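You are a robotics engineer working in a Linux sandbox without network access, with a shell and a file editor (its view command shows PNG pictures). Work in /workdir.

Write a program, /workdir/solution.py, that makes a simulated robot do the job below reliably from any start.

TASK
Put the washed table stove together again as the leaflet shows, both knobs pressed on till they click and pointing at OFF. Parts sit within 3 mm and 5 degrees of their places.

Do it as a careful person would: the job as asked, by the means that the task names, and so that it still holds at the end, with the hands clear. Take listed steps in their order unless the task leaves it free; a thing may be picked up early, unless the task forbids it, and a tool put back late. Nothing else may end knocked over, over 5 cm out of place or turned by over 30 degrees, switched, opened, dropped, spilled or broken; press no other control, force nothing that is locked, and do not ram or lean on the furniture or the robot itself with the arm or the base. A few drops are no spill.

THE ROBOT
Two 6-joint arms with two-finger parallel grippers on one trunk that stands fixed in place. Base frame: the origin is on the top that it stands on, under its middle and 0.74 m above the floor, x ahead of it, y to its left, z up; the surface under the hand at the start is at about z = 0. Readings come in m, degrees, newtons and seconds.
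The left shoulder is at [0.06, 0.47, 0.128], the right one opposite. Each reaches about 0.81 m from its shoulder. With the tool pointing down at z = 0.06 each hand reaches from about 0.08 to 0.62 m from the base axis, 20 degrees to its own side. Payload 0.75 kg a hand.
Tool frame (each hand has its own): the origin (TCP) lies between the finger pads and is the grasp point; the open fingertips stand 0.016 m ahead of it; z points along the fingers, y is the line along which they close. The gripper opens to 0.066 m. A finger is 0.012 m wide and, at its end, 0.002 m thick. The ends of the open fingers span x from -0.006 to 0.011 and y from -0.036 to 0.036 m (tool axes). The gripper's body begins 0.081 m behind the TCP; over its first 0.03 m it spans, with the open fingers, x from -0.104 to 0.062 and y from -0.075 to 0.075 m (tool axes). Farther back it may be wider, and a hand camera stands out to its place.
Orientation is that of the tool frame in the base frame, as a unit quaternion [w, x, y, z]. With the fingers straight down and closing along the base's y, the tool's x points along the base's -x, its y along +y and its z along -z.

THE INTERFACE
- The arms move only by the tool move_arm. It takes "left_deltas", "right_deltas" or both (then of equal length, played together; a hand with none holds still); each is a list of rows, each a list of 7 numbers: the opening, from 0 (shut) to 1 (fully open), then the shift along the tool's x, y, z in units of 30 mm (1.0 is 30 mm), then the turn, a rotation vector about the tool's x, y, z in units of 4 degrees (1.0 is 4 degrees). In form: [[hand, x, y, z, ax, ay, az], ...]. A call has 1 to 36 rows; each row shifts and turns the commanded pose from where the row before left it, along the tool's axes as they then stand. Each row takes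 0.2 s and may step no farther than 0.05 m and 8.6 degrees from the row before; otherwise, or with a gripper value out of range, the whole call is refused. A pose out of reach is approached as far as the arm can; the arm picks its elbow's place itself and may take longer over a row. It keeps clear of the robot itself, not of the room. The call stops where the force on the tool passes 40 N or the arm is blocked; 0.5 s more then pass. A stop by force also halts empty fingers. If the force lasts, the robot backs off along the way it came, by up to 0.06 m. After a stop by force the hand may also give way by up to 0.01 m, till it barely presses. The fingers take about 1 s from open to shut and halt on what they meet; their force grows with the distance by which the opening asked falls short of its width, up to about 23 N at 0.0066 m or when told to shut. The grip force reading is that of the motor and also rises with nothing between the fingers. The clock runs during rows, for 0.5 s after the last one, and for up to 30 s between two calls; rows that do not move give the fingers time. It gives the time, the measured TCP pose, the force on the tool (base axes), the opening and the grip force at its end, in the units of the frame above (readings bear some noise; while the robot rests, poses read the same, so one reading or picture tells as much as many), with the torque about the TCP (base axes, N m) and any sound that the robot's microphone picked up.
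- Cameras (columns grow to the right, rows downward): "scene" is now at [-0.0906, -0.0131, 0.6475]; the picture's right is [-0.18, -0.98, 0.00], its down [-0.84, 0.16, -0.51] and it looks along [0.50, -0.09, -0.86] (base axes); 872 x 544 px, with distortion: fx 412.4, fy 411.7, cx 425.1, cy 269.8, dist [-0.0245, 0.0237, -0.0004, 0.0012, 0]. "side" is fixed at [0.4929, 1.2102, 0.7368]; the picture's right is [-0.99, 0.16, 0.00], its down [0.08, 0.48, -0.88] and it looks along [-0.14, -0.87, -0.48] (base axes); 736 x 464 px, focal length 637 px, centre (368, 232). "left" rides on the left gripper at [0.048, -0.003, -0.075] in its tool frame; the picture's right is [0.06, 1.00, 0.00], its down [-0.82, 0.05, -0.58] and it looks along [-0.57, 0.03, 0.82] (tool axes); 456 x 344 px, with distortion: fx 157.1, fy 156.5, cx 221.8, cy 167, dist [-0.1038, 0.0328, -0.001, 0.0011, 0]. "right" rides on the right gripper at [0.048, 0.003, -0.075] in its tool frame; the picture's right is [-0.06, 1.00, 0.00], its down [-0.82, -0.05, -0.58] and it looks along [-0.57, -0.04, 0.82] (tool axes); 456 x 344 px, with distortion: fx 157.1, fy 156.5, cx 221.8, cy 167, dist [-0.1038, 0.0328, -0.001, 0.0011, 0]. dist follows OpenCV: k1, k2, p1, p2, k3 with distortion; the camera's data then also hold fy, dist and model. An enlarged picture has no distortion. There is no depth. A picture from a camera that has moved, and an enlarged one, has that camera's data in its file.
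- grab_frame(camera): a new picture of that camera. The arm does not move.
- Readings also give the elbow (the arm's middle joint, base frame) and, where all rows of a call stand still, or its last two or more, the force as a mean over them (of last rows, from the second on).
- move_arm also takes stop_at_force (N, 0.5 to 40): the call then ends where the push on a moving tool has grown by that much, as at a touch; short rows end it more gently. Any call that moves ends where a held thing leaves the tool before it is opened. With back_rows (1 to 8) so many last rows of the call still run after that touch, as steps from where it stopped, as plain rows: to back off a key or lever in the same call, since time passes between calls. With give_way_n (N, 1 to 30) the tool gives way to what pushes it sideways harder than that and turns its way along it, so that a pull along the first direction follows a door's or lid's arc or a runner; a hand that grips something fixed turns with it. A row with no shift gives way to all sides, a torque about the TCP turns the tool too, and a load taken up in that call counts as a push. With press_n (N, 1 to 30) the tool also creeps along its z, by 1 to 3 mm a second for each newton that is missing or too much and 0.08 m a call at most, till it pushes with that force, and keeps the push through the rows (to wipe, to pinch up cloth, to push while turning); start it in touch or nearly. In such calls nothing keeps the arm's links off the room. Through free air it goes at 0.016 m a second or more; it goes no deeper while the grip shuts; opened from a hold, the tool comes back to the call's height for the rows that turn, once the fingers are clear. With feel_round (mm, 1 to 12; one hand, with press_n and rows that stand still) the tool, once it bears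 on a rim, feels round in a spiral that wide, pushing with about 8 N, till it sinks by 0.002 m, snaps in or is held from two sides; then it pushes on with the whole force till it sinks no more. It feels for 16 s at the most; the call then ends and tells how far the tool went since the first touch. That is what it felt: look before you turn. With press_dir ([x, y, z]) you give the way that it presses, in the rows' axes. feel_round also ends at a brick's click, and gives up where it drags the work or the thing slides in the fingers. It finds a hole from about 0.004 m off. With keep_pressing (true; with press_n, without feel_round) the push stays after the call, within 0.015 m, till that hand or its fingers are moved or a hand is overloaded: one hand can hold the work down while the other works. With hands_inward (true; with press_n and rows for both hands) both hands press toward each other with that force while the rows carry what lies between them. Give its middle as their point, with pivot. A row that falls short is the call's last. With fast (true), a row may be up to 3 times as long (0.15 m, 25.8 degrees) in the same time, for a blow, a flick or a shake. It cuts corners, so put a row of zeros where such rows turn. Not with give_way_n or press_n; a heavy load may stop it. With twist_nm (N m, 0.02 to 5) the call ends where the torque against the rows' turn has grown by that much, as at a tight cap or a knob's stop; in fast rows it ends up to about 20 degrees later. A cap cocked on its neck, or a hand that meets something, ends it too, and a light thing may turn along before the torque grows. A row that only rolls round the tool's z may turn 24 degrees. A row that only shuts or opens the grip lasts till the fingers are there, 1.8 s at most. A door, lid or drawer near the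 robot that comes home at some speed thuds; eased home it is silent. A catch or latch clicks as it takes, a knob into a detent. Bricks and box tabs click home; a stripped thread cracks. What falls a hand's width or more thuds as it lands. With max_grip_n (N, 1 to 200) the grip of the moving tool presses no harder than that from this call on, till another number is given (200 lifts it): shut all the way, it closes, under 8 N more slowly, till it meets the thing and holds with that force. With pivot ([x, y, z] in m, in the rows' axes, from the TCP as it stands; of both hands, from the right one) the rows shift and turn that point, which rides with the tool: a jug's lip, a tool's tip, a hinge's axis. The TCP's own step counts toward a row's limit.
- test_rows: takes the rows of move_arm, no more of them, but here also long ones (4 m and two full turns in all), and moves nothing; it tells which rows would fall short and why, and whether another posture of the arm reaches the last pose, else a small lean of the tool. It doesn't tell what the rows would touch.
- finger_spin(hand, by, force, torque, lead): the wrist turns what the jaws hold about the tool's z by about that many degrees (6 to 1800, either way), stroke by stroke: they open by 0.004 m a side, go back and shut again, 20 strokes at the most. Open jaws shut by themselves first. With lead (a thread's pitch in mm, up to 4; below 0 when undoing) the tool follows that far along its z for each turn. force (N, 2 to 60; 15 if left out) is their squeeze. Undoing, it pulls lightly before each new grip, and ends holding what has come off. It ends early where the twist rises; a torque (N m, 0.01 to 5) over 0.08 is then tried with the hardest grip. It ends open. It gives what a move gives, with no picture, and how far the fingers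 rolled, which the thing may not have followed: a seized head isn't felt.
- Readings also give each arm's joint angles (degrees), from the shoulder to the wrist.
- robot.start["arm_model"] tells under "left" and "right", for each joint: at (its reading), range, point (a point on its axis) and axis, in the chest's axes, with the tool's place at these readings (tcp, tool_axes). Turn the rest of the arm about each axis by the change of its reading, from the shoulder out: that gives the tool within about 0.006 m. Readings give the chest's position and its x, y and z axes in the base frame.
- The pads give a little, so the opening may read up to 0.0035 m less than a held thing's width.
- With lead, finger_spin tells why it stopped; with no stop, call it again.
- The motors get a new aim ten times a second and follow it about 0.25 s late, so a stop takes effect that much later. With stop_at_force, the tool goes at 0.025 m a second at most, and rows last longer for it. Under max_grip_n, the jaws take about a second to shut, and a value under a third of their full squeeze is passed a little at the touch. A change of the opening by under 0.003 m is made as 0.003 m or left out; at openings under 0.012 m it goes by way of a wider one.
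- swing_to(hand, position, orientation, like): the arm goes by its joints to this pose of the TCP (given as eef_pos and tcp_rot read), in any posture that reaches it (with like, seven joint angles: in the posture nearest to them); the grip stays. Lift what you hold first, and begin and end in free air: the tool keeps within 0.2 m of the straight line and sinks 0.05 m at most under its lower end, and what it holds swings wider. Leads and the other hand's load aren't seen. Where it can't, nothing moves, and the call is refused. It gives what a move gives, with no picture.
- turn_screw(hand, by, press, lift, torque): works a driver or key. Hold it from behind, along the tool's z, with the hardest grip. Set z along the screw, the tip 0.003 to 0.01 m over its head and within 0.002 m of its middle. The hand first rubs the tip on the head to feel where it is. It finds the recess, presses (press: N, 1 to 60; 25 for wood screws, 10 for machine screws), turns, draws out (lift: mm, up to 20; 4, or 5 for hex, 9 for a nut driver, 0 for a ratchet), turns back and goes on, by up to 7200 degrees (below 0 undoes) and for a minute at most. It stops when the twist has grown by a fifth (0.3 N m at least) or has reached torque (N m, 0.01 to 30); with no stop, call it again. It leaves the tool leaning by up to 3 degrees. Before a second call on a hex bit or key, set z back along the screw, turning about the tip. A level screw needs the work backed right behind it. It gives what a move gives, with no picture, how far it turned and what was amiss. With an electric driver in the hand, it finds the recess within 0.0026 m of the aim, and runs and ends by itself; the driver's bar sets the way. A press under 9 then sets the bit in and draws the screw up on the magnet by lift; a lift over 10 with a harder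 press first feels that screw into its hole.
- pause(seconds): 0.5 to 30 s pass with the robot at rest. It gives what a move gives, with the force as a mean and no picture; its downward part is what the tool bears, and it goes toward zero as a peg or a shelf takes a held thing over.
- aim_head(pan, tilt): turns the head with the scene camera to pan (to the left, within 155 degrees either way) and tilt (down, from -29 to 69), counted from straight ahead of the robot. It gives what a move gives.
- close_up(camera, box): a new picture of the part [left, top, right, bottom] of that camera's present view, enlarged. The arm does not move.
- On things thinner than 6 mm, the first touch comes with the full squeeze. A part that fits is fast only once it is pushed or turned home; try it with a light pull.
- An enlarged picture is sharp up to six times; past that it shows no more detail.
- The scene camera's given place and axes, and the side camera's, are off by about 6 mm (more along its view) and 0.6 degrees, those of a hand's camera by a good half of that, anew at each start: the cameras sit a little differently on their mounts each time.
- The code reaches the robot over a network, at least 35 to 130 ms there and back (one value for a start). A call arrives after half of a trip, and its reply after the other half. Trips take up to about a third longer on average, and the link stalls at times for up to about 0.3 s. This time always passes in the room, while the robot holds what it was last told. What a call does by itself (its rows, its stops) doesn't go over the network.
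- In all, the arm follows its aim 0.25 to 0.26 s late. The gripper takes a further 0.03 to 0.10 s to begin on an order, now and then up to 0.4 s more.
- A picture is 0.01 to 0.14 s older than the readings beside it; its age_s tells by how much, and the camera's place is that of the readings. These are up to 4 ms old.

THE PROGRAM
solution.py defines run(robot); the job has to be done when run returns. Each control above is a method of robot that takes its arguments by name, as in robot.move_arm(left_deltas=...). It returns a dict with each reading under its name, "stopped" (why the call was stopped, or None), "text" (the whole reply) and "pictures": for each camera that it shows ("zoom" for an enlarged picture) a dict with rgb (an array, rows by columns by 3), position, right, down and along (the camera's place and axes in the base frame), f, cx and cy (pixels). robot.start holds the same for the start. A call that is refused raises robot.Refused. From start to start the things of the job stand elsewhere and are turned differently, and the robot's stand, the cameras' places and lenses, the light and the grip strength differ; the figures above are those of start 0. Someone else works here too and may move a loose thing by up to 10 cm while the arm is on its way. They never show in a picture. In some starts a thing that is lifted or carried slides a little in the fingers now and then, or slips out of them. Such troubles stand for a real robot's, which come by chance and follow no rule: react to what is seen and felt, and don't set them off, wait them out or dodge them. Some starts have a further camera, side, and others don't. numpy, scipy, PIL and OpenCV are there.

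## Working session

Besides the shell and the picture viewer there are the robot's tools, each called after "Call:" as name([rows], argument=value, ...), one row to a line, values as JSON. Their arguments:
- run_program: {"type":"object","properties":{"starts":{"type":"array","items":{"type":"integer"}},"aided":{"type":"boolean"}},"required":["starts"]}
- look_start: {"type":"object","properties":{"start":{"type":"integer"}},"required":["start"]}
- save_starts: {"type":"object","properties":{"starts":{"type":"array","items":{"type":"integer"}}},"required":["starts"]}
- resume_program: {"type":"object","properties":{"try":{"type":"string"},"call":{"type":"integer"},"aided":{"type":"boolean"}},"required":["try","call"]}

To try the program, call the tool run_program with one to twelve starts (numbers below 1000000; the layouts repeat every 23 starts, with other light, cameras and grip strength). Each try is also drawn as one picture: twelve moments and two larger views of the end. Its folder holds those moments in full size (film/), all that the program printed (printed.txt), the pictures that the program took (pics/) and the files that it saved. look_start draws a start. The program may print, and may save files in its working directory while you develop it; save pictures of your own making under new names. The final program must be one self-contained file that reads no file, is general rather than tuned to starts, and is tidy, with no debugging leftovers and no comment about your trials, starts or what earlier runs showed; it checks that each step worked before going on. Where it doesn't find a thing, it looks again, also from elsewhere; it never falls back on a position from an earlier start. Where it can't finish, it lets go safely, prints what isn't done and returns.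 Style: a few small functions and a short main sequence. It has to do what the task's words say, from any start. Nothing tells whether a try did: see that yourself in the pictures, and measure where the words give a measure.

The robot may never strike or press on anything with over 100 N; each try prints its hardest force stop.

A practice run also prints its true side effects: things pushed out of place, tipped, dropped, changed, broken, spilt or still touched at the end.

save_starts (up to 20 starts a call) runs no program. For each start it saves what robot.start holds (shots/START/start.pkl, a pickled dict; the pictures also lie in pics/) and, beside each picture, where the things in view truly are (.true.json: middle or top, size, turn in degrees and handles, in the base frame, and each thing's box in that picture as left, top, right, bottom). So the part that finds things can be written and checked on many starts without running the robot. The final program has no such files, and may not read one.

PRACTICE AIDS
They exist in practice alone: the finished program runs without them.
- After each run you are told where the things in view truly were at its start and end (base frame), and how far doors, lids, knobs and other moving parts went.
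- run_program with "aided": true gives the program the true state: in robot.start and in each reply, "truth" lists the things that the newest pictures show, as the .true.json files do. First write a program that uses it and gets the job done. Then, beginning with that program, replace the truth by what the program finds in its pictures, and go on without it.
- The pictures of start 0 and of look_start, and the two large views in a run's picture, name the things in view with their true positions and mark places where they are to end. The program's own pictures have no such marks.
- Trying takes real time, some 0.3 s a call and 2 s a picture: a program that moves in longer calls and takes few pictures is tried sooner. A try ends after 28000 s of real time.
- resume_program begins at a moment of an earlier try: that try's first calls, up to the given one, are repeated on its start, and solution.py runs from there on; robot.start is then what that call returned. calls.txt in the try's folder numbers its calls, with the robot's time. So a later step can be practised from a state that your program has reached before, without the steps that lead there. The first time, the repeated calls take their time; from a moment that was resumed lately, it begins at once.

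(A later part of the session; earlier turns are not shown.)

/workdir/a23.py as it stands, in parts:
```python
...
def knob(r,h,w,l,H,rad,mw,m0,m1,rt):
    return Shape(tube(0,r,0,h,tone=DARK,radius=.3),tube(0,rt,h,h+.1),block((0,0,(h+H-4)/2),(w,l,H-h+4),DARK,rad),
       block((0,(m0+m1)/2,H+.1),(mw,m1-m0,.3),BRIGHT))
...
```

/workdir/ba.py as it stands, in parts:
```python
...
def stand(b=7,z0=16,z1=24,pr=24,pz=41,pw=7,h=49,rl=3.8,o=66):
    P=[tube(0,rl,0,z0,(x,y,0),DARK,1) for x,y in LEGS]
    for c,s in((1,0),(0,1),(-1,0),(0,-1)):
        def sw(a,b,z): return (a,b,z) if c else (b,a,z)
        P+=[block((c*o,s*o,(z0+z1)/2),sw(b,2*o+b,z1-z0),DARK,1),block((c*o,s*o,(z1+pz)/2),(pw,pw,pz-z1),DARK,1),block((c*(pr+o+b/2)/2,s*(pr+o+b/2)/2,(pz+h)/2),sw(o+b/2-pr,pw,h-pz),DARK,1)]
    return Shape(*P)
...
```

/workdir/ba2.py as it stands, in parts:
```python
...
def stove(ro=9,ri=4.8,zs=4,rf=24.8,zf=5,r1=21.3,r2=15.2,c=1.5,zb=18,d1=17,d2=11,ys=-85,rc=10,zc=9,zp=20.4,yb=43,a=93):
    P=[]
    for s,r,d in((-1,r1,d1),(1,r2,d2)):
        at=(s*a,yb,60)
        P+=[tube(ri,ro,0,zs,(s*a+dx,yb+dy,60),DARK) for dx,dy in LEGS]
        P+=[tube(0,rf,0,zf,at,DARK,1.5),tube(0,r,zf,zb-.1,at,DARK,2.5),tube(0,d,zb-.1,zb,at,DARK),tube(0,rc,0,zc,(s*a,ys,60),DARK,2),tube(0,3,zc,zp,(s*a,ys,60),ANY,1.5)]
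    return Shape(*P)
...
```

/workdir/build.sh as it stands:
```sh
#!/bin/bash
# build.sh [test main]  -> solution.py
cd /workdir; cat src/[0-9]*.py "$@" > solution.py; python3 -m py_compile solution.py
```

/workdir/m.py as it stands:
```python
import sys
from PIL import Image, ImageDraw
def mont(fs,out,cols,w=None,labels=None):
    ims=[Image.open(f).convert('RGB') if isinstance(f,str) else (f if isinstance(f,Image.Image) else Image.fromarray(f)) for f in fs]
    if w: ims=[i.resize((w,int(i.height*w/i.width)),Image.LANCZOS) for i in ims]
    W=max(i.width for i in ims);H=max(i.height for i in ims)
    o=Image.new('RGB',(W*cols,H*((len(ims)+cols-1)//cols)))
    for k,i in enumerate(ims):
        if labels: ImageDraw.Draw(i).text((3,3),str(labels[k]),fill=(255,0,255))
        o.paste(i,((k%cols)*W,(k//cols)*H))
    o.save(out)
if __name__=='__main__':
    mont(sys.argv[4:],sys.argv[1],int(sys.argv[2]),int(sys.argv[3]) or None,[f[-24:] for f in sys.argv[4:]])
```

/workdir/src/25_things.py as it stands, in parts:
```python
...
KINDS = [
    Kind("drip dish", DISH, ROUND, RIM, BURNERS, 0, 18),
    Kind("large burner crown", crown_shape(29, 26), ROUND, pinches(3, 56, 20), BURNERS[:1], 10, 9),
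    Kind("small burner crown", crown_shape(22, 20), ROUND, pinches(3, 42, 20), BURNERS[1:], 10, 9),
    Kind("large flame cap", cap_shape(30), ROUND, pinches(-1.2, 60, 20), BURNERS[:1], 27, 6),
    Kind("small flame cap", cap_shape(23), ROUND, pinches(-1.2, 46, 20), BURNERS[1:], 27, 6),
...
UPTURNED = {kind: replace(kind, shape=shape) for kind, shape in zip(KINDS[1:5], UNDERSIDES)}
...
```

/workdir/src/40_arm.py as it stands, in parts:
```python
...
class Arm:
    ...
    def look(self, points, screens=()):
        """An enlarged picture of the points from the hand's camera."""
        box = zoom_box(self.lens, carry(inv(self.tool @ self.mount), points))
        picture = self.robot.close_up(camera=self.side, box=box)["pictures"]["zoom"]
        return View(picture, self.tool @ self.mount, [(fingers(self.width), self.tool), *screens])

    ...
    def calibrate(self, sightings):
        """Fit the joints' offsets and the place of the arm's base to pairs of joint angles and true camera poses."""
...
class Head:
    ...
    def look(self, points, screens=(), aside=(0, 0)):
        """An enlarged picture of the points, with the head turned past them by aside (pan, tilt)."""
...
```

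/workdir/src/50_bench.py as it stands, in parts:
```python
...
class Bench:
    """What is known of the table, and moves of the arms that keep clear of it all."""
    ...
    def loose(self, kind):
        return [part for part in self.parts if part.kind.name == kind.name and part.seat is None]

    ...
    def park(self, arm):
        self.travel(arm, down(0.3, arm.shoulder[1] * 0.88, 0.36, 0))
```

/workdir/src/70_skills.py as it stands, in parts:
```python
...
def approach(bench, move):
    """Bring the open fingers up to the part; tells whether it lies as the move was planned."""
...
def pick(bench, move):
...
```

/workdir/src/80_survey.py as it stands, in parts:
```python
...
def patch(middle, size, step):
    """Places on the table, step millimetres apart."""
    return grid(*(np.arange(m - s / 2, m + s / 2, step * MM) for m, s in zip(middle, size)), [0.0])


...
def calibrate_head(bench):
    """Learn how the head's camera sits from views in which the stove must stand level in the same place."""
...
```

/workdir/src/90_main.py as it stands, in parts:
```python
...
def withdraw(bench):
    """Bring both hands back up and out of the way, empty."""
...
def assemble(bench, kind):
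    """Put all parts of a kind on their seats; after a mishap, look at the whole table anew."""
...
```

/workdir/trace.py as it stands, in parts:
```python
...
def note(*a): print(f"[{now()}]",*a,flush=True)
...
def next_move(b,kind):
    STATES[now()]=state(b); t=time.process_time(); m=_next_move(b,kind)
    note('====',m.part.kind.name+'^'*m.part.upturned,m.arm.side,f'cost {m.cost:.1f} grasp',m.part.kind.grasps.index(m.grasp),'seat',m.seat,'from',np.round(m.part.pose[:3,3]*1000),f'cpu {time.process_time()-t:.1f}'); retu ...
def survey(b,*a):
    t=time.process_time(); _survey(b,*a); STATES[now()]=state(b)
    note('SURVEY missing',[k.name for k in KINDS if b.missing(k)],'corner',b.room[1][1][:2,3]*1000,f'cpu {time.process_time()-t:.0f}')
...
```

Call:
run_program(starts=[20,21,22,115,116,117,118,119,120,121,122,123])

```text
start 20: the program ran to its end; ended at 987 s after 583 calls; force stops 0; side effects: none; picture: runs/025_start20/film.png
truly, at the start (base frame, m): table stove middle [0.293, -0.003, 0.04], turned -89.0 degrees; drip dish middle [0.275, 0.267, 0.007], turned -84.0 degrees; large burner crown middle [0.522, 0.321, 0.011], turned -27.0 degrees; large flame cap middle [0.299, 0.405, 0.005], turned -98.0 degrees; pan stand middle [0.59, 0.486, 0.025], turned 174.0 degrees; knob bezel middle [0.29, 0.503, 0.004], turned -74.0 degrees; drip dish middle [0.237, -0.31, 0.007], turned -94.0 degrees; small burner crown middle [0.37, -0.307, 0.011], turned 7.0 degrees; small flame cap middle [0.122, -0.335, 0.005], turned 123.0 degrees; pan stand middle [0.523, -0.327, 0.025], turned -106.0 degrees; knob bezel middle [0.342, -0.4, 0.004], turned -92.0 degrees; stove knob middle [0.648, 0.29, 0.014], turned 75.0 degrees; stove knob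 middle [0.429, -0.499, 0.014], turned -20.0 degrees; lamp lens middle [0.469, 0.605, 0.038], turned -90.0 degrees; thumb nut middle [0.299, 0.565, 0.009], turned -90.0 degrees; fan guard middle [0.304, 0.71, 0.011], turned -90.0 degrees
truly, at the end (base frame, m): table stove middle [0.293, -0.003, 0.04], turned -89.0 degrees; drip dish middle [0.323, -0.096, 0.067], turned -10.0 degrees; large burner crown middle [0.32, 0.091, 0.081], turned -66.0 degrees; large flame cap middle [0.319, 0.092, 0.092], turned -135.0 degrees; pan stand middle [0.321, 0.089, 0.085], turned 91.0 degrees; knob bezel middle [0.193, 0.089, 0.064], turned -74.0 degrees; drip dish middle [0.321, 0.091, 0.067], turned -167.0 degrees; small burner crown middle [0.323, -0.095, 0.081], turned 37.0 degrees; small flame cap middle [0.322, -0.096, 0.092], turned 64.0 degrees; pan stand middle [0.322, -0.096, 0.085], turned 1.0 degrees; knob bezel middle [0.195, -0.096, 0.064], turned -60.0 degrees; stove knob middle [0.192, 0.089, 0.083], turned -89.0 degrees; stove knob middle [0.195, -0.097, 0.083], turned -89.0 degrees; thumb nut middle [0.299, 0.565, 0.009], turned -90.0 degrees; thumb nut middle [0.239, 0.565, 0.009], turned -90.0 degrees; lamp lens middle [0.469, 0.605, 0.038], turned -90.0 degrees
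Looking again: the small burner crown is not where it was.
The stove is put together.

start 21: the program ran to its end; ended at 843 s after 491 calls; force stops 0; side effects: none; picture: runs/025_start21/film.png
truly, at the start (base frame, m): table stove middle [0.344, -0.092, 0.04], turned -91.0 degrees; drip dish middle [0.115, 0.138, 0.007], turned 98.0 degrees; large burner crown middle [0.186, 0.322, 0.011], turned -157.0 degrees; large flame cap middle [0.284, 0.343, 0.005], turned 174.0 degrees; pan stand middle [0.534, 0.308, 0.025], turned 88.0 degrees; knob bezel middle [0.402, 0.293, 0.004], turned -126.0 degrees; drip dish middle [0.648, -0.366, 0.007], turned 82.0 degrees; small burner crown middle [0.227, -0.461, 0.011], turned 141.0 degrees; small flame cap middle [0.287, -0.623, 0.005], turned 146.0 degrees; pan stand middle [0.42, -0.381, 0.025], turned -90.0 degrees; knob bezel middle [0.445, -0.555, 0.004], turned 168.0 degrees; stove knob middle [0.599, 0.442, 0.014], turned -58.0 degrees; stove knob middle [0.377, -0.55, 0.014], turned -155.0 degrees; lamp lens middle [0.469, 0.505, 0.038], turned -90.0 degrees; thumb nut middle [0.299, 0.465, 0.009], turned -90.0 degrees; thumb nut middle [0.239, 0.465, 0.009], turned -90.0 degrees
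truly, at the end (base frame, m): table stove middle [0.344, -0.092, 0.04], turned -91.0 degrees; drip dish middle [0.375, 0.0, 0.067], turned -177.0 degrees; large burner crown middle [0.374, 0.0, 0.081], turned 66.0 degrees; large flame cap middle [0.374, 0.0, 0.092], turned -141.0 degrees; pan stand middle [0.374, 0.0, 0.085], turned -1.0 degrees; knob bezel middle [0.246, 0.002, 0.064], turned 171.0 degrees; drip dish middle [0.371, -0.185, 0.067], turned -140.0 degrees; small burner crown middle [0.372, -0.186, 0.081], turned -175.0 degrees; small flame cap middle [0.372, -0.186, 0.092], turned 115.0 degrees; pan stand middle [0.372, -0.186, 0.085], turned -91.0 degrees; knob bezel middle [0.244, -0.183, 0.064], turned -132.0 degrees; stove knob middle [0.246, 0.002, 0.083], turned -91.0 degrees; stove knob middle [0.243, -0.184, 0.083], turned -91.0 degrees; thumb nut middle [0.299, 0.465, 0.009], turned -90.0 degrees; thumb nut middle [0.239, 0.465, 0.009], turned -90.0 degrees; lamp lens middle [0.469, 0.505, 0.038], turned -90.0 degrees
The stove is put together.

start 22: the program ran to its end; ended at 1162 s after 648 calls; force stops 0; side effects: none; picture: runs/025_start22/film.png
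truly, at the start (base frame, m): table stove middle [0.33, 0.01, 0.04], turned 0.0 degrees; drip dish middle [0.306, 0.252, 0.007], turned 61.0 degrees; large burner crown middle [0.082, 0.209, 0.011], turned 96.0 degrees; large flame cap middle [0.326, 0.481, 0.005], turned 119.0 degrees; pan stand middle [0.524, 0.334, 0.025], turned -9.0 degrees; knob bezel middle [0.326, 0.381, 0.004], turned 33.0 degrees; drip dish middle [0.136, -0.327, 0.007], turned -69.0 degrees; small burner crown middle [0.143, -0.18, 0.011], turned -14.0 degrees; small flame cap middle [0.511, -0.46, 0.005], turned -91.0 degrees; pan stand middle [0.38, -0.317, 0.025], turned -54.0 degrees; knob bezel middle [0.536, -0.393, 0.004], turned 86.0 degrees; stove knob middle [0.622, 0.474, 0.014], turned -88.0 degrees; stove knob middle [0.704, -0.376, 0.014], turned 129.0 degrees; leaflet middle [0.652, -0.011, 0.133], turned -85.0 degrees
truly, at the end (base frame, m): table stove middle [0.33, 0.01, 0.04], turned 0.0 degrees; drip dish middle [0.423, 0.038, 0.067], turned 153.0 degrees; large burner crown middle [0.237, 0.039, 0.081], turned 126.0 degrees; large flame cap middle [0.237, 0.039, 0.092], turned 89.0 degrees; pan stand middle [0.424, 0.038, 0.085], turned -90.0 degrees; knob bezel middle [0.236, -0.088, 0.064], turned 3.0 degrees; drip dish middle [0.237, 0.04, 0.067], turned 77.0 degrees; small burner crown middle [0.424, 0.04, 0.081], turned -107.0 degrees; small flame cap middle [0.424, 0.04, 0.092], turned -31.0 degrees; pan stand middle [0.237, 0.039, 0.085], turned 0.0 degrees; knob bezel middle [0.423, -0.089, 0.064], turned 118.0 degrees; stove knob middle [0.236, -0.088, 0.083], turned -1.0 degrees; stove knob middle [0.422, -0.089, 0.083], turned 0.0 degrees; thumb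 nut middle [0.299, 0.565, 0.009], turned -90.0 degrees; thumb nut middle [0.239, 0.565, 0.009], turned -90.0 degrees; lamp lens middle [0.469, 0.605, 0.038], turned -90.0 degrees
Looking again: the stove knob cannot be put there as it is held.
The stove is put together.

start 115: the program ran to its end; ended at 947 s after 519 calls; force stops 0; side effects: none; picture: runs/025_start115/film.png
truly, at the start (base frame, m): table stove middle [0.265, -0.057, 0.04], turned -178.0 degrees; drip dish middle [0.188, 0.198, 0.007], turned 62.0 degrees; large burner crown middle [0.131, 0.33, 0.011], turned 66.0 degrees; large flame cap middle [0.36, 0.395, 0.005], turned 48.0 degrees; pan stand middle [0.384, 0.191, 0.025], turned 179.0 degrees; knob bezel middle [0.61, 0.339, 0.004], turned 116.0 degrees; drip dish middle [0.163, -0.324, 0.007], turned 29.0 degrees; small burner crown middle [0.168, -0.562, 0.011], turned -59.0 degrees; small flame cap middle [0.557, -0.406, 0.005], turned 155.0 degrees; pan stand middle [0.405, -0.405, 0.025], turned -116.0 degrees; knob bezel middle [0.422, -0.555, 0.004], turned 28.0 degrees; stove knob middle [0.563, 0.209, 0.014], turned 26.0 degrees; stove knob middle [0.493, -0.623, 0.014], turned 168.0 degrees; lamp lens middle [0.469, 0.505, 0.038], turned -90.0 degrees; thumb nut middle [0.299, 0.465, 0.009], turned -90.0 degrees; thumb nut middle [0.239, 0.465, 0.009], turned -90.0 degrees
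truly, at the end (base frame, m): table stove middle [0.265, -0.057, 0.04], turned -178.0 degrees; drip dish middle [0.359, -0.082, 0.067], turned 125.0 degrees; large burner crown middle [0.359, -0.083, 0.081], turned -81.0 degrees; large flame cap middle [0.359, -0.083, 0.092], turned 155.0 degrees; pan stand middle [0.173, -0.088, 0.085], turned 92.0 degrees; knob bezel middle [0.355, 0.045, 0.064], turned 77.0 degrees; drip dish middle [0.174, -0.089, 0.067], turned 110.0 degrees; small burner crown middle [0.174, -0.089, 0.081], turned 33.0 degrees; small flame cap middle [0.174, -0.089, 0.092], turned -127.0 degrees; pan stand middle [0.359, -0.082, 0.085], turned 2.0 degrees; knob bezel middle [0.169, 0.04, 0.064], turned 121.0 degrees; stove knob middle [0.169, 0.039, 0.083], turned -178.0 degrees; stove knob middle [0.355, 0.045, 0.083], turned -178.0 degrees; thumb nut middle [0.299, 0.465, 0.009], turned -90.0 degrees; thumb nut middle [0.239, 0.465, 0.009], turned -90.0 degrees; lamp lens middle [0.469, 0.505, 0.038], turned -90.0 degrees
The stove is put together.

start 116: the program ran to its end; ended at 842 s after 492 calls; force stops 0; side effects: none; picture: runs/025_start116/film.png
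truly, at the start (base frame, m): table stove middle [0.358, 0.01, 0.04], turned -90.0 degrees; drip dish middle [0.247, 0.325, 0.007], turned -2.0 degrees; large burner crown middle [0.275, 0.473, 0.011], turned -52.0 degrees; large flame cap middle [0.579, 0.278, 0.005], turned 117.0 degrees; pan stand middle [0.434, 0.3, 0.025], turned -90.0 degrees; knob bezel middle [0.403, 0.419, 0.004], turned 49.0 degrees; drip dish middle [0.111, -0.214, 0.007], turned -21.0 degrees; small burner crown middle [0.558, -0.368, 0.011], turned 11.0 degrees; small flame cap middle [0.427, -0.465, 0.005], turned 18.0 degrees; pan stand middle [0.427, -0.272, 0.025], turned -87.0 degrees; knob bezel middle [0.279, -0.355, 0.004], turned 93.0 degrees; stove knob middle [0.685, 0.302, 0.014], turned -6.0 degrees; stove knob middle [0.624, -0.336, 0.014], turned 147.0 degrees; leaflet middle [0.621, -0.02, 0.133], turned -89.0 degrees
truly, at the end (base frame, m): table stove middle [0.358, 0.01, 0.04], turned -90.0 degrees; drip dish middle [0.387, 0.104, 0.067], turned 93.0 degrees; large burner crown middle [0.388, 0.102, 0.081], turned -21.0 degrees; large flame cap middle [0.388, 0.102, 0.092], turned -3.0 degrees; pan stand middle [0.387, 0.102, 0.085], turned 180.0 degrees; knob bezel middle [0.259, 0.102, 0.064], turned 20.0 degrees; drip dish middle [0.387, -0.084, 0.067], turned 100.0 degrees; small burner crown middle [0.387, -0.083, 0.081], turned 38.0 degrees; small flame cap middle [0.387, -0.083, 0.092], turned 60.0 degrees; pan stand middle [0.387, -0.082, 0.085], turned 0.0 degrees; knob bezel middle [0.26, -0.083, 0.064], turned 109.0 degrees; stove knob middle [0.259, 0.103, 0.083], turned -89.0 degrees; stove knob middle [0.259, -0.083, 0.083], turned -90.0 degrees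; thumb nut middle [0.299, 0.565, 0.009], turned -90.0 degrees; thumb nut middle [0.239, 0.565, 0.009], turned -90.0 degrees; lamp lens middle [0.469, 0.605, 0.038], turned -90.0 degrees
The stove is put together.

start 117: the program ran to its end; ended at 1005 s after 562 calls; force stops 0; side effects: none; picture: runs/025_start117/film.png
truly, at the start (base frame, m): table stove middle [0.308, -0.048, 0.04], turned -91.0 degrees; drip dish middle [-0.005, 0.147, 0.007], turned -40.0 degrees; large burner crown middle [0.203, 0.411, 0.011], turned 138.0 degrees; large flame cap middle [0.396, 0.41, 0.005], turned -176.0 degrees; pan stand middle [0.381, 0.261, 0.025], turned -95.0 degrees; knob bezel middle [0.183, 0.266, 0.004], turned -114.0 degrees; drip dish middle [0.174, -0.328, 0.007], turned 94.0 degrees; small burner crown middle [0.482, -0.427, 0.011], turned -6.0 degrees; small flame cap middle [0.33, -0.527, 0.005], turned -68.0 degrees; pan stand middle [0.367, -0.335, 0.025], turned -176.0 degrees; knob bezel middle [0.548, -0.273, 0.004], turned 173.0 degrees; stove knob middle [0.534, 0.308, 0.014], turned 78.0 degrees; stove knob middle [0.552, -0.444, 0.014], turned -11.0 degrees; leaflet middle [0.59, -0.003, 0.133], turned -93.0 degrees
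truly, at the end (base frame, m): table stove middle [0.308, -0.048, 0.04], turned -91.0 degrees; drip dish middle [0.338, 0.045, 0.067], turned 68.0 degrees; large burner crown middle [0.339, 0.045, 0.081], turned 19.0 degrees; large flame cap middle [0.338, 0.046, 0.092], turned 142.0 degrees; pan stand middle [0.339, 0.044, 0.085], turned -91.0 degrees; knob bezel middle [0.21, 0.047, 0.064], turned -145.0 degrees; drip dish middle [0.335, -0.141, 0.067], turned 63.0 degrees; small burner crown middle [0.335, -0.141, 0.081], turned 38.0 degrees; small flame cap middle [0.335, -0.14, 0.092], turned -38.0 degrees; pan stand middle [0.336, -0.14, 0.085], turned -91.0 degrees; knob bezel middle [0.208, -0.139, 0.064], turned -64.0 degrees; stove knob middle [0.21, 0.047, 0.083], turned -90.0 degrees; stove knob middle [0.207, -0.139, 0.083], turned -91.0 degrees; lamp lens middle [0.419, 0.555, 0.038], turned -90.0 degrees; thumb nut middle [0.249, 0.515, 0.009], turned -90.0 degrees; fan guard middle [0.254, 0.66, 0.011], turned -90.0 degrees
Looking again: the pan stand is not where it was.
The stove is put together.

start 118: the program ran to its end; ended at 858 s after 496 calls; force stops 0; side effects: none; picture: runs/025_start118/film.png
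truly, at the start (base frame, m): table stove middle [0.315, 0.011, 0.04], turned -87.0 degrees; drip dish middle [0.249, 0.32, 0.007], turned -100.0 degrees; large burner crown middle [0.487, 0.516, 0.011], turned -110.0 degrees; large flame cap middle [0.201, 0.449, 0.005], turned -124.0 degrees; pan stand middle [0.441, 0.299, 0.025], turned -87.0 degrees; knob bezel middle [0.313, 0.444, 0.004], turned -68.0 degrees; drip dish middle [0.161, -0.284, 0.007], turned -163.0 degrees; small burner crown middle [0.291, -0.386, 0.011], turned 13.0 degrees; small flame cap middle [0.37, -0.515, 0.005], turned -23.0 degrees; pan stand middle [0.439, -0.296, 0.025], turned -74.0 degrees; knob bezel middle [0.273, -0.487, 0.004], turned -39.0 degrees; stove knob middle [0.59, 0.349, 0.014], turned 80.0 degrees; stove knob middle [0.462, -0.47, 0.014], turned -164.0 degrees; leaflet middle [0.657, 0.006, 0.133], turned -92.0 degrees
truly, at the end (base frame, m): table stove middle [0.315, 0.011, 0.04], turned -87.0 degrees; drip dish middle [0.349, -0.08, 0.067], turned -22.0 degrees; large burner crown middle [0.339, 0.105, 0.081], turned -106.0 degrees; large flame cap middle [0.339, 0.104, 0.092], turned 134.0 degrees; pan stand middle [0.339, 0.104, 0.085], turned -177.0 degrees; knob bezel middle [0.211, 0.098, 0.064], turned -159.0 degrees; drip dish middle [0.339, 0.106, 0.067], turned -38.0 degrees; small burner crown middle [0.349, -0.081, 0.081], turned 1.0 degrees; small flame cap middle [0.349, -0.08, 0.092], turned -94.0 degrees; pan stand middle [0.35, -0.08, 0.085], turned 3.0 degrees; knob bezel middle [0.222, -0.088, 0.064], turned -22.0 degrees; stove knob middle [0.211, 0.098, 0.083], turned -87.0 degrees; stove knob middle [0.221, -0.088, 0.083], turned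 -87.0 degrees; thumb nut middle [0.299, 0.565, 0.009], turned -90.0 degrees; thumb nut middle [0.239, 0.565, 0.009], turned -90.0 degrees; lamp lens middle [0.469, 0.605, 0.038], turned -90.0 degrees
The stove is put together.

start 119: the program ran to its end; ended at 1006 s after 605 calls; force stops 0; side effects: none; picture: runs/025_start119/film.png
truly, at the start (base frame, m): table stove middle [0.313, -0.04, 0.04], turned -90.0 degrees; drip dish middle [0.085, 0.136, 0.007], turned 177.0 degrees; large burner crown middle [0.039, 0.314, 0.011], turned -84.0 degrees; large flame cap middle [0.22, 0.354, 0.005], turned 76.0 degrees; pan stand middle [0.389, 0.257, 0.025], turned 179.0 degrees; knob bezel middle [0.341, 0.441, 0.004], turned -115.0 degrees; drip dish middle [0.07, -0.28, 0.007], turned -59.0 degrees; small burner crown middle [0.271, -0.464, 0.011], turned -24.0 degrees; small flame cap middle [0.563, -0.364, 0.005], turned 106.0 degrees; pan stand middle [0.312, -0.319, 0.025], turned -90.0 degrees; knob bezel middle [0.422, -0.534, 0.004], turned 112.0 degrees; stove knob middle [0.528, 0.314, 0.014], turned -114.0 degrees; stove knob middle [0.465, -0.34, 0.014], turned 63.0 degrees; lamp lens middle [0.419, 0.555, 0.038], turned -90.0 degrees; thumb nut middle [0.249, 0.515, 0.009], turned -90.0 degrees; thumb nut middle [0.189, 0.515, 0.009], turned -90.0 degrees
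truly, at the end (base frame, m): table stove middle [0.313, -0.04, 0.04], turned -90.0 degrees; drip dish middle [0.343, 0.052, 0.067], turned -125.0 degrees; large burner crown middle [0.343, 0.053, 0.081], turned 15.0 degrees; large flame cap middle [0.342, 0.053, 0.092], turned 106.0 degrees; pan stand middle [0.342, 0.054, 0.085], turned 90.0 degrees; knob bezel middle [0.215, 0.054, 0.064], turned 154.0 degrees; drip dish middle [0.342, -0.133, 0.067], turned -72.0 degrees; small burner crown middle [0.342, -0.132, 0.081], turned 20.0 degrees; small flame cap middle [0.342, -0.132, 0.092], turned -149.0 degrees; pan stand middle [0.342, -0.132, 0.085], turned 0.0 degrees; knob bezel middle [0.214, -0.132, 0.064], turned 151.0 degrees; stove knob middle [0.214, 0.054, 0.083], turned -90.0 degrees; stove knob middle [0.213, -0.132, 0.083], turned -90.0 degrees; lamp lens middle [0.419, 0.555, 0.038], turned -90.0 degrees; thumb nut middle [0.249, 0.515, 0.009], turned -90.0 degrees; thumb nut middle [0.189, 0.515, 0.009], turned -90.0 degrees
Looking again: the large burner crown is not where it was.
The stove is put together.

start 120: the program ran to its end; ended at 895 s after 497 calls; force stops 0; side effects: none; picture: runs/025_start120/film.png
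truly, at the start (base frame, m): table stove middle [0.277, -0.058, 0.04], turned -175.0 degrees; drip dish middle [0.168, 0.199, 0.007], turned 161.0 degrees; large burner crown middle [0.452, 0.153, 0.011], turned -81.0 degrees; large flame cap middle [0.325, 0.361, 0.005], turned -83.0 degrees; pan stand middle [0.597, 0.257, 0.025], turned -5.0 degrees; knob bezel middle [0.418, 0.335, 0.004], turned 70.0 degrees; drip dish middle [0.452, -0.569, 0.007], turned 89.0 degrees; small burner crown middle [0.193, -0.425, 0.011], turned 164.0 degrees; small flame cap middle [0.498, -0.289, 0.005], turned -154.0 degrees; pan stand middle [0.333, -0.339, 0.025], turned -72.0 degrees; knob bezel middle [0.681, -0.513, 0.004], turned -96.0 degrees; stove knob middle [0.333, 0.272, 0.014], turned -171.0 degrees; stove knob middle [0.491, -0.417, 0.014], turned 177.0 degrees; thumb nut middle [0.299, 0.465, 0.009], turned -90.0 degrees; thumb nut middle [0.239, 0.465, 0.009], turned -90.0 degrees; lamp lens middle [0.469, 0.505, 0.038], turned -90.0 degrees
truly, at the end (base frame, m): table stove middle [0.277, -0.058, 0.04], turned -175.0 degrees; drip dish middle [0.372, -0.08, 0.067], turned -92.0 degrees; large burner crown middle [0.372, -0.079, 0.081], turned -91.0 degrees; large flame cap middle [0.372, -0.08, 0.092], turned 27.0 degrees; pan stand middle [0.186, -0.093, 0.085], turned -85.0 degrees; knob bezel middle [0.176, 0.033, 0.064], turned 14.0 degrees; drip dish middle [0.186, -0.093, 0.067], turned 167.0 degrees; small burner crown middle [0.186, -0.093, 0.081], turned -102.0 degrees; small flame cap middle [0.187, -0.093, 0.092], turned -135.0 degrees; pan stand middle [0.372, -0.078, 0.085], turned 5.0 degrees; knob bezel middle [0.362, 0.049, 0.064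], turned -34.0 degrees; stove knob middle [0.361, 0.048, 0.083], turned -175.0 degrees; stove knob middle [0.176, 0.034, 0.083], turned -176.0 degrees; thumb nut middle [0.299, 0.465, 0.009], turned -90.0 degrees; thumb nut middle [0.239, 0.465, 0.009], turned -90.0 degrees; lamp lens middle [0.469, 0.505, 0.038], turned -90.0 degrees
The stove is put together.

start 121: the program ran to its end; ended at 930 s after 535 calls; force stops 0; side effects: none; picture: runs/025_start121/film.png
truly, at the start (base frame, m): table stove middle [0.217, -0.207, 0.04], turned -179.0 degrees; drip dish middle [0.326, 0.011, 0.007], turned 3.0 degrees; large burner crown middle [0.149, 0.188, 0.011], turned 165.0 degrees; large flame cap middle [0.626, 0.283, 0.005], turned 97.0 degrees; pan stand middle [0.604, 0.136, 0.025], turned -19.0 degrees; knob bezel middle [0.376, 0.161, 0.004], turned 40.0 degrees; drip dish middle [0.231, -0.466, 0.007], turned -161.0 degrees; small burner crown middle [0.284, -0.637, 0.011], turned 168.0 degrees; small flame cap middle [0.61, -0.573, 0.005], turned -72.0 degrees; pan stand middle [0.408, -0.501, 0.025], turned -72.0 degrees; knob bezel middle [0.439, -0.705, 0.004], turned 56.0 degrees; stove knob middle [0.29, 0.21, 0.014], turned -98.0 degrees; stove knob middle [0.51, -0.372, 0.014], turned 81.0 degrees; lamp lens middle [0.469, 0.405, 0.038], turned -90.0 degrees; fan guard middle [0.304, 0.51, 0.011], turned -90.0 degrees; carbon cartridge middle [0.484, 0.545, 0.02], turned -90.0 degrees
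truly, at the end (base frame, m): table stove middle [0.217, -0.207, 0.04], turned -179.0 degrees; drip dish middle [0.125, -0.238, 0.067], turned -51.0 degrees; large burner crown middle [0.311, -0.234, 0.081], turned 122.0 degrees; large flame cap middle [0.312, -0.233, 0.092], turned 23.0 degrees; pan stand middle [0.311, -0.234, 0.085], turned -89.0 degrees; knob bezel middle [0.122, -0.111, 0.064], turned 11.0 degrees; drip dish middle [0.31, -0.234, 0.067], turned -100.0 degrees; small burner crown middle [0.125, -0.238, 0.081], turned -86.0 degrees; small flame cap middle [0.126, -0.237, 0.092], turned 19.0 degrees; pan stand middle [0.124, -0.238, 0.085], turned 1.0 degrees; knob bezel middle [0.308, -0.106, 0.064], turned 41.0 degrees; stove knob middle [0.122, -0.11, 0.083], turned -178.0 degrees; stove knob middle [0.308, -0.106, 0.083], turned -179.0 degrees; thumb nut middle [0.299, 0.365, 0.009], turned -90.0 degrees; lamp lens middle [0.469, 0.405, 0.038], turned -90.0 degrees; thumb nut middle [0.239, 0.365, 0.009], turned -90.0 degrees
The stove is put together.

start 122: the program ran to its end; ended at 989 s after 568 calls; force stops 0; side effects: none; picture: runs/025_start122/film.png
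truly, at the start (base frame, m): table stove middle [0.308, -0.09, 0.04], turned -90.0 degrees; drip dish middle [0.202, 0.2, 0.007], turned 177.0 degrees; large burner crown middle [0.052, 0.222, 0.011], turned 53.0 degrees; large flame cap middle [0.211, 0.373, 0.005], turned -30.0 degrees; pan stand middle [0.358, 0.22, 0.025], turned -96.0 degrees; knob bezel middle [0.377, 0.365, 0.004], turned 97.0 degrees; drip dish middle [0.046, -0.303, 0.007], turned -172.0 degrees; small burner crown middle [0.281, -0.334, 0.011], turned -99.0 degrees; small flame cap middle [0.311, -0.544, 0.005], turned 166.0 degrees; pan stand middle [0.398, -0.375, 0.025], turned -90.0 degrees; knob bezel middle [0.534, -0.505, 0.004], turned 99.0 degrees; stove knob middle [0.637, 0.232, 0.014], turned 91.0 degrees; stove knob middle [0.55, -0.604, 0.014], turned 29.0 degrees; lamp lens middle [0.419, 0.505, 0.038], turned -90.0 degrees; thumb nut middle [0.249, 0.465, 0.009], turned -90.0 degrees; carbon cartridge middle [0.434, 0.645, 0.02], turned -90.0 degrees
truly, at the end (base frame, m): table stove middle [0.308, -0.09, 0.04], turned -90.0 degrees; drip dish middle [0.338, 0.003, 0.067], turned 98.0 degrees; large burner crown middle [0.337, 0.003, 0.081], turned 77.0 degrees; large flame cap middle [0.337, 0.004, 0.092], turned -162.0 degrees; pan stand middle [0.337, 0.003, 0.085], turned -180.0 degrees; knob bezel middle [0.209, 0.002, 0.064], turned 72.0 degrees; drip dish middle [0.338, -0.182, 0.067], turned -94.0 degrees; small burner crown middle [0.337, -0.182, 0.081], turned -9.0 degrees; small flame cap middle [0.338, -0.182, 0.092], turned -134.0 degrees; pan stand middle [0.338, -0.182, 0.085], turned 0.0 degrees; knob bezel middle [0.21, -0.183, 0.064], turned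 147.0 degrees; stove knob middle [0.209, 0.003, 0.083], turned -90.0 degrees; stove knob middle [0.209, -0.183, 0.083], turned -91.0 degrees; lamp lens middle [0.419, 0.505, 0.038], turned -90.0 degrees; thumb nut middle [0.249, 0.465, 0.009], turned -90.0 degrees; thumb nut middle [0.189, 0.465, 0.009], turned -90.0 degrees
Looking again: the knob bezel is not where it was.
The stove is put together.

start 123: the program ran to its end; ended at 1047 s after 584 calls; force stops 0; side effects: none; picture: runs/025_start123/film.png
truly, at the start (base frame, m): table stove middle [0.314, -0.03, 0.04], turned 94.0 degrees; drip dish middle [0.232, 0.243, 0.007], turned -94.0 degrees; large burner crown middle [0.199, 0.363, 0.011], turned 43.0 degrees; large flame cap middle [0.371, 0.333, 0.005], turned 177.0 degrees; pan stand middle [0.516, 0.274, 0.025], turned 96.0 degrees; knob bezel middle [0.378, 0.459, 0.004], turned 105.0 degrees; drip dish middle [0.212, -0.367, 0.007], turned 123.0 degrees; small burner crown middle [0.231, -0.534, 0.011], turned -78.0 degrees; small flame cap middle [0.534, -0.434, 0.005], turned -48.0 degrees; pan stand middle [0.384, -0.33, 0.025], turned -90.0 degrees; knob bezel middle [0.409, -0.469, 0.004], turned 146.0 degrees; stove knob middle [0.501, 0.486, 0.014], turned -123.0 degrees; stove knob middle [0.431, -0.552, 0.014], turned -68.0 degrees; lamp lens middle [0.419, 0.555, 0.038], turned -90.0 degrees; thumb nut middle [0.249, 0.515, 0.009], turned -90.0 degrees; thumb nut middle [0.189, 0.515, 0.009], turned -90.0 degrees
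truly, at the end (base frame, m): table stove middle [0.314, -0.03, 0.04], turned 94.0 degrees; drip dish middle [0.28, 0.06, 0.067], turned -11.0 degrees; large burner crown middle [0.292, -0.124, 0.081], turned -134.0 degrees; large flame cap middle [0.292, -0.125, 0.092], turned 142.0 degrees; pan stand middle [0.28, 0.061, 0.085], turned 4.0 degrees; knob bezel middle [0.407, 0.069, 0.064], turned 107.0 degrees; drip dish middle [0.291, -0.125, 0.067], turned -173.0 degrees; small burner crown middle [0.28, 0.061, 0.081], turned -165.0 degrees; small flame cap middle [0.281, 0.061, 0.092], turned 17.0 degrees; pan stand middle [0.292, -0.124, 0.085], turned 4.0 degrees; knob bezel middle [0.419, -0.117, 0.064], turned -166.0 degrees; stove knob middle [0.407, 0.069, 0.083], turned 94.0 degrees; stove knob middle [0.419, -0.117, 0.083], turned 93.0 degrees; lamp lens middle [0.419, 0.555, 0.038], turned -90.0 degrees; thumb nut middle [0.249, 0.515, 0.009], turned -90.0 degrees; thumb nut middle [0.189, 0.515, 0.009], turned -90.0 degrees
Looking again: the left arm was held up (stopped in row 15 (left hand): the held thing left the tool; the commanded pose is now the measured one).
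The stove is put together.
```

```bash
cd /workdir; ls runs/025_start22; grep -c . runs/025_start22/calls.txt; grep -i -c snap runs/025_start*/calls.txt; grep -l truly -r runs/025_start22 | head; tail -5 runs/025_start22/calls.txt | cut -c1-200
```

```text
calls.txt
film
film.png
pics
printed.txt
solution.py
648
runs/025_start115/calls.txt:0
runs/025_start116/calls.txt:0
runs/025_start117/calls.txt:0
runs/025_start118/calls.txt:0
runs/025_start119/calls.txt:0
runs/025_start120/calls.txt:0
runs/025_start121/calls.txt:0
runs/025_start122/calls.txt:0
runs/025_start123/calls.txt:0
runs/025_start20/calls.txt:0
runs/025_start21/calls.txt:0
runs/025_start22/calls.txt:0
644 1151.4 s move_arm
645 1154.0 s move_arm
646 1154.1 s close_up
647 1156.6 s move_arm
648 1162.4 s move_arm
```

View /workdir/runs/025_start22/film.png

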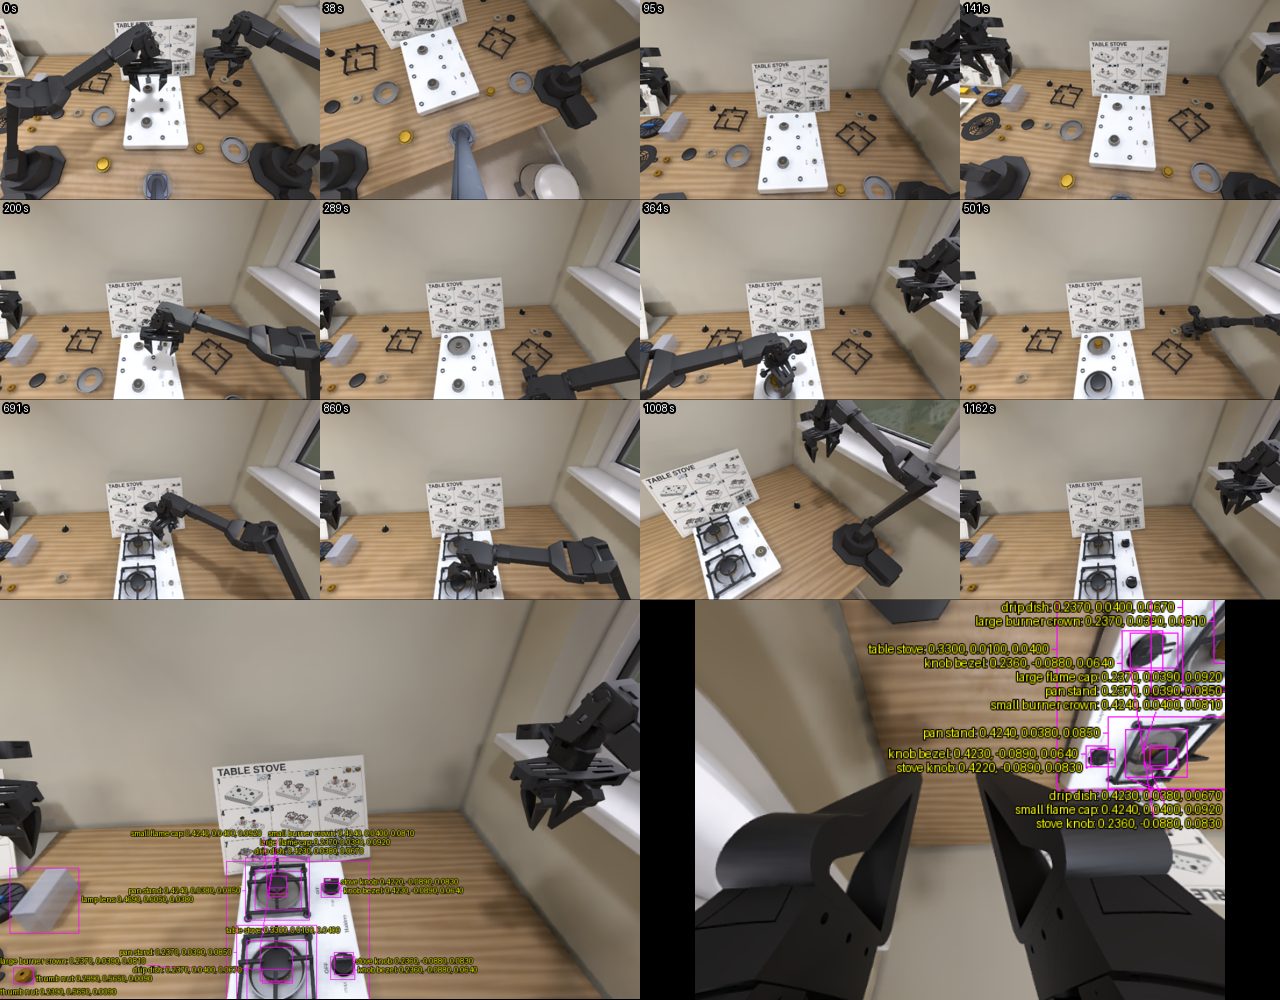

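```bash
cd /workdir; cat > chk.py <<'EOF'
import numpy as np,sys
# per line: start, stove x y yaw; then dish,Lcrown,Lcap,stand(+yaw),bezel,dish,Scrown,Scap,stand(+yaw),bezel,knob(+yaw),knob(+yaw) in mm
B=[(-93,29.5),(93,29.5)];S=[(-93,-98.5),(93,-98.5)]
for l in open(sys.argv[1]):
    g=[list(map(float,x.split())) for x in l.split(';')]; s,x,y,a=g[0]; R=np.array([[np.cos(np.radians(a)),-np.sin(np.radians(a))],[np.sin(np.radians(a)),np.cos(np.radians(a))]])
    seats=[B,B[:1],B[:1],B,S,B,B[1:],B[1:],B,S,S,S]; E=[];Y=[];used=[]
    for k,(p,c) in enumerate(zip(g[1:],seats)):
        d=[np.linalg.norm(R@q+(x,y)-p[:2]) for q in np.array(c)]; E.append(min(d)); used.append(int(np.argmin(d)))
        if len(p)>2: per=90 if k<10 else 360; Y.append(abs((p[2]-a+per/2)%per-per/2))
    print(int(s),'max mm %.1f'%max(E),'max deg',max(Y),'both seats',all(used[i]!=used[j] for i,j in((0,5),(3,8),(4,9),(10,11))))
EOF
cat > v/r25.txt <<'EOF'
20 293 -3 -89;323 -96;320 91;319 92;321 89 91;193 89;321 91;323 -95;322 -96;322 -96 1;195 -96;192 89 -89;195 -97 -89
21 344 -92 -91;375 0;374 0;374 0;374 0 -1;246 2;371 -185;372 -186;372 -186;372 -186 -91;244 -183;246 2 -91;243 -184 -91
22 330 10 0;423 38;237 39;237 39;424 38 -90;236 -88;237 40;424 40;424 40;237 39 0;423 -89;236 -88 -1;422 -89 0
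115 265 -57 -178;359 -82;359 -83;359 -83;173 -88 92;355 45;174 -89;174 -89;174 -89;359 -82 2;169 40;169 39 -178;355 45 -178
116 358 10 -90;387 104;388 102;388 102;387 102 180;259 102;387 -84;387 -83;387 -83;387 -82 0;260 -83;259 103 -89;259 -83 -90
117 308 -48 -91;338 45;339 45;338 46;339 44 -91;210 47;335 -141;335 -141;335 -140;336 -140 -91;208 -139;210 47 -90;207 -139 -91
118 315 11 -87;349 -80;339 105;339 104;339 104 -177;211 98;339 106;349 -81;349 -80;350 -80 3;222 -88;211 98 -87;221 -88 -87
119 313 -40 -90;343 52;343 53;342 53;342 54 90;215 54;342 -133;342 -132;342 -132;342 -132 0;214 -132;214 54 -90;213 -132 -90
120 277 -58 -175;372 -80;372 -79;372 -80;186 -93 -85;176 33;186 -93;186 -93;187 -93;372 -78 5;362 49;361 48 -175;176 34 -176
121 217 -207 -179;125 -238;311 -234;312 -233;311 -234 -89;122 -111;310 -234;125 -238;126 -237;124 -238 1;308 -106;122 -110 -178;308 -106 -179
122 308 -90 -90;338 3;337 3;337 4;337 3 -180;209 2;338 -182;337 -182;338 -182;338 -182 0;210 -183;209 3 -90;209 -183 -91
123 314 -30 94;280 60;292 -124;292 -125;280 61 4;407 69;291 -125;280 61;281 61;292 -124 4;419 -117;407 69 94;419 -117 93
EOF
python3 chk.py v/r25.txt; python3 - <<'EOF'
import glob,os,cv2
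from m import mont
ims=[];L=[]
for s in (20,21,22,115,119,123):
    fs=sorted(glob.glob(f'runs/025_start{s}/pics/*.png'),key=lambda f:int(os.path.basename(f).split('_')[0])); ims.append(cv2.imread(fs[-1])[...,::-1].copy()); L.append(str(s))
mont(ims,'v/a.png',3,456,L)
EOF
```

```text
20 max mm 2.4 max deg 0.0 both seats True
21 max mm 1.3 max deg 0.0 both seats True
22 max mm 1.8 max deg 1.0 both seats True
115 max mm 1.8 max deg 0.0 both seats True
116 max mm 1.1 max deg 1.0 both seats True
117 max mm 1.9 max deg 1.0 both seats True
118 max mm 1.5 max deg 0.0 both seats True
119 max mm 1.8 max deg 0.0 both seats True
120 max mm 2.7 max deg 1.0 both seats True
121 max mm 2.4 max deg 1.0 both seats True
122 max mm 1.1 max deg 1.0 both seats True
123 max mm 2.9 max deg 1.0 both seats True
```

View /workdir/v/a.png

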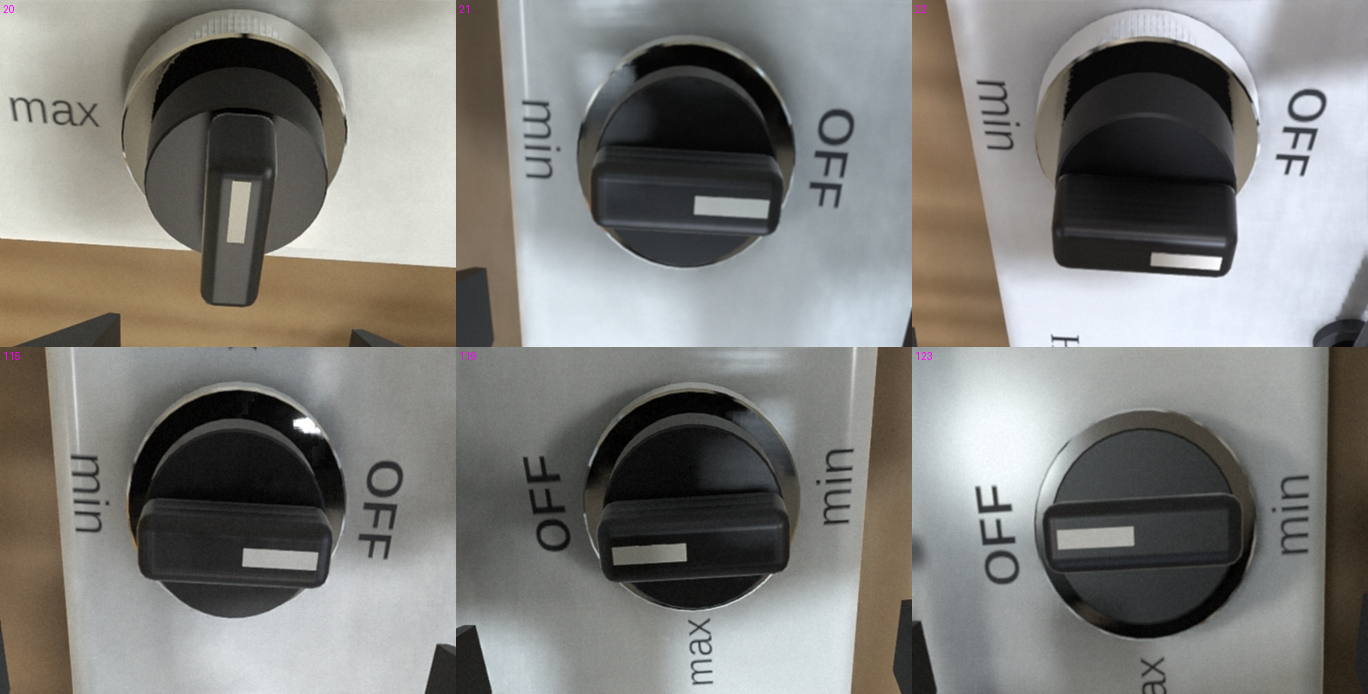

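```bash
cd /workdir; cat > chk2.py <<'EOF'
import numpy as np,sys
from scipy.optimize import least_squares
B=[(-93,29.5),(93,29.5)];S=[(-93,-98.5),(93,-98.5)]
seats=[B,B[:1],B[:1],B,S,B,B[1:],B[1:],B,S,S,S]; names='dish Lcrown Lcap stand bezel dish Scrown Scap stand bezel knob knob'.split(); ALL=[]; OFF=[]
def R(a): a=np.radians(a); return np.array([[np.cos(a),-np.sin(a)],[np.sin(a),np.cos(a)]])
for f in sys.argv[1:]:
  for l in open(f):
    g=[list(map(float,x.split())) for x in l.split(';')]; s,x,y,a=g[0]
    P=np.array([p[:2] for p in g[1:]]); Q=np.array([min(c,key=lambda q:np.linalg.norm(R(a)@q+(x,y)-p)) for p,c in zip(P,seats)])
    w=np.array([1,1,.5,1,1,1,1,.5,1,1,3,3])[:,None]
    r=least_squares(lambda v:(w*((P-v[:2])@R(v[2])-Q)).ravel(),[x,y,a]).x; E=(P-r[:2])@R(r[2])-Q; ALL.append(E); OFF.append([*((r[:2]-(x,y))@R(a)),r[2]-a])
    e=np.linalg.norm(E,axis=1); print(int(s),'max %.1f'%e.max(),names[e.argmax()],np.round(OFF[-1],1))
print(np.round(np.mean(OFF,0),2)); print(dict(zip(names,np.round(np.mean(ALL,0),1).tolist())))
EOF
python3 chk2.py v/r25.txt
```

```text
20 max 1.9 Lcap [-0.3 -0.9 -0.2]
21 max 1.2 bezel [ 0.4 -0.8  0.1]
22 max 1.6 Scrown [-0.2 -0.1 -0.4]
115 max 0.9 bezel [-0.3 -0.7 -0.1]
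116 max 1.2 Lcrown [ 0.1 -0.4 -0. ]
117 max 1.3 stand [-0.5 -0.9  0.1]
118 max 1.2 stand [ 0.5 -0.6  0.2]
119 max 1.6 dish [-0.5 -0.7 -0.3]
120 max 1.4 stand [ 0.6 -1.  -0.5]
121 max 1.6 Scap [-0.2 -0.5  0.3]
122 max 1.1 dish [-0.2 -0.3  0.1]
123 max 1.5 Scap [-0.2 -0.8 -0.4]
[-0.06 -0.65 -0.1 ]
{'dish': [-0.2, 0.1], 'Lcrown': [0.1, 0.1], 'Lcap': [-0.2, -0.2], 'stand': [-0.2, -0.1], 'bezel': [-0.1, 0.3], 'Scrown': [-0.1, 0.1], 'Scap': [-0.4, -0.1], 'knob': [-0.0, -0.1]}
```

```bash
cd /workdir; cat > t13.py <<'EOF'
_tip=tip_over
def tip_over(bench,arm):
    part=arm.load; _tip(bench,arm); P=arm.tool; bench.park(arm); bench.head.look(patch(P[:2,3],(0.4,0.4),40))
    note('TIPPED',part.kind.name,np.round(P[:2,3]*1000),[(t['centre'],t['tilt']) for t in ROB[0].truth if t['name']==part.kind.name])
def main(robot):
    bench=Bench(robot); withdraw(bench); calibrate_head(bench); survey(bench)
    for arm in bench.arms: calibrate(bench,arm)
    kind=KINDS[3+int(abs(bench.stove[0,3])*1e7)%2]; part=bench.loose(kind)[0]
    try:
      for _ in range(3):
        part.kind=UPTURNED[kind]; move=next_move(bench,kind); part.kind=kind
        if move.seat is None: break
        if approach(bench,move):
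            pick(bench,move); tip_over(bench,move.arm); note('FLIPPED',kind.name); break
    except Trouble as e: note('test skip',e)
    part.kind=kind; withdraw(bench); survey(bench)
    for kind in KINDS: assemble(bench,kind)
    note('DONE')
EOF
./build.sh rec.py trace.py t13.py
```

```text
(no output)
```

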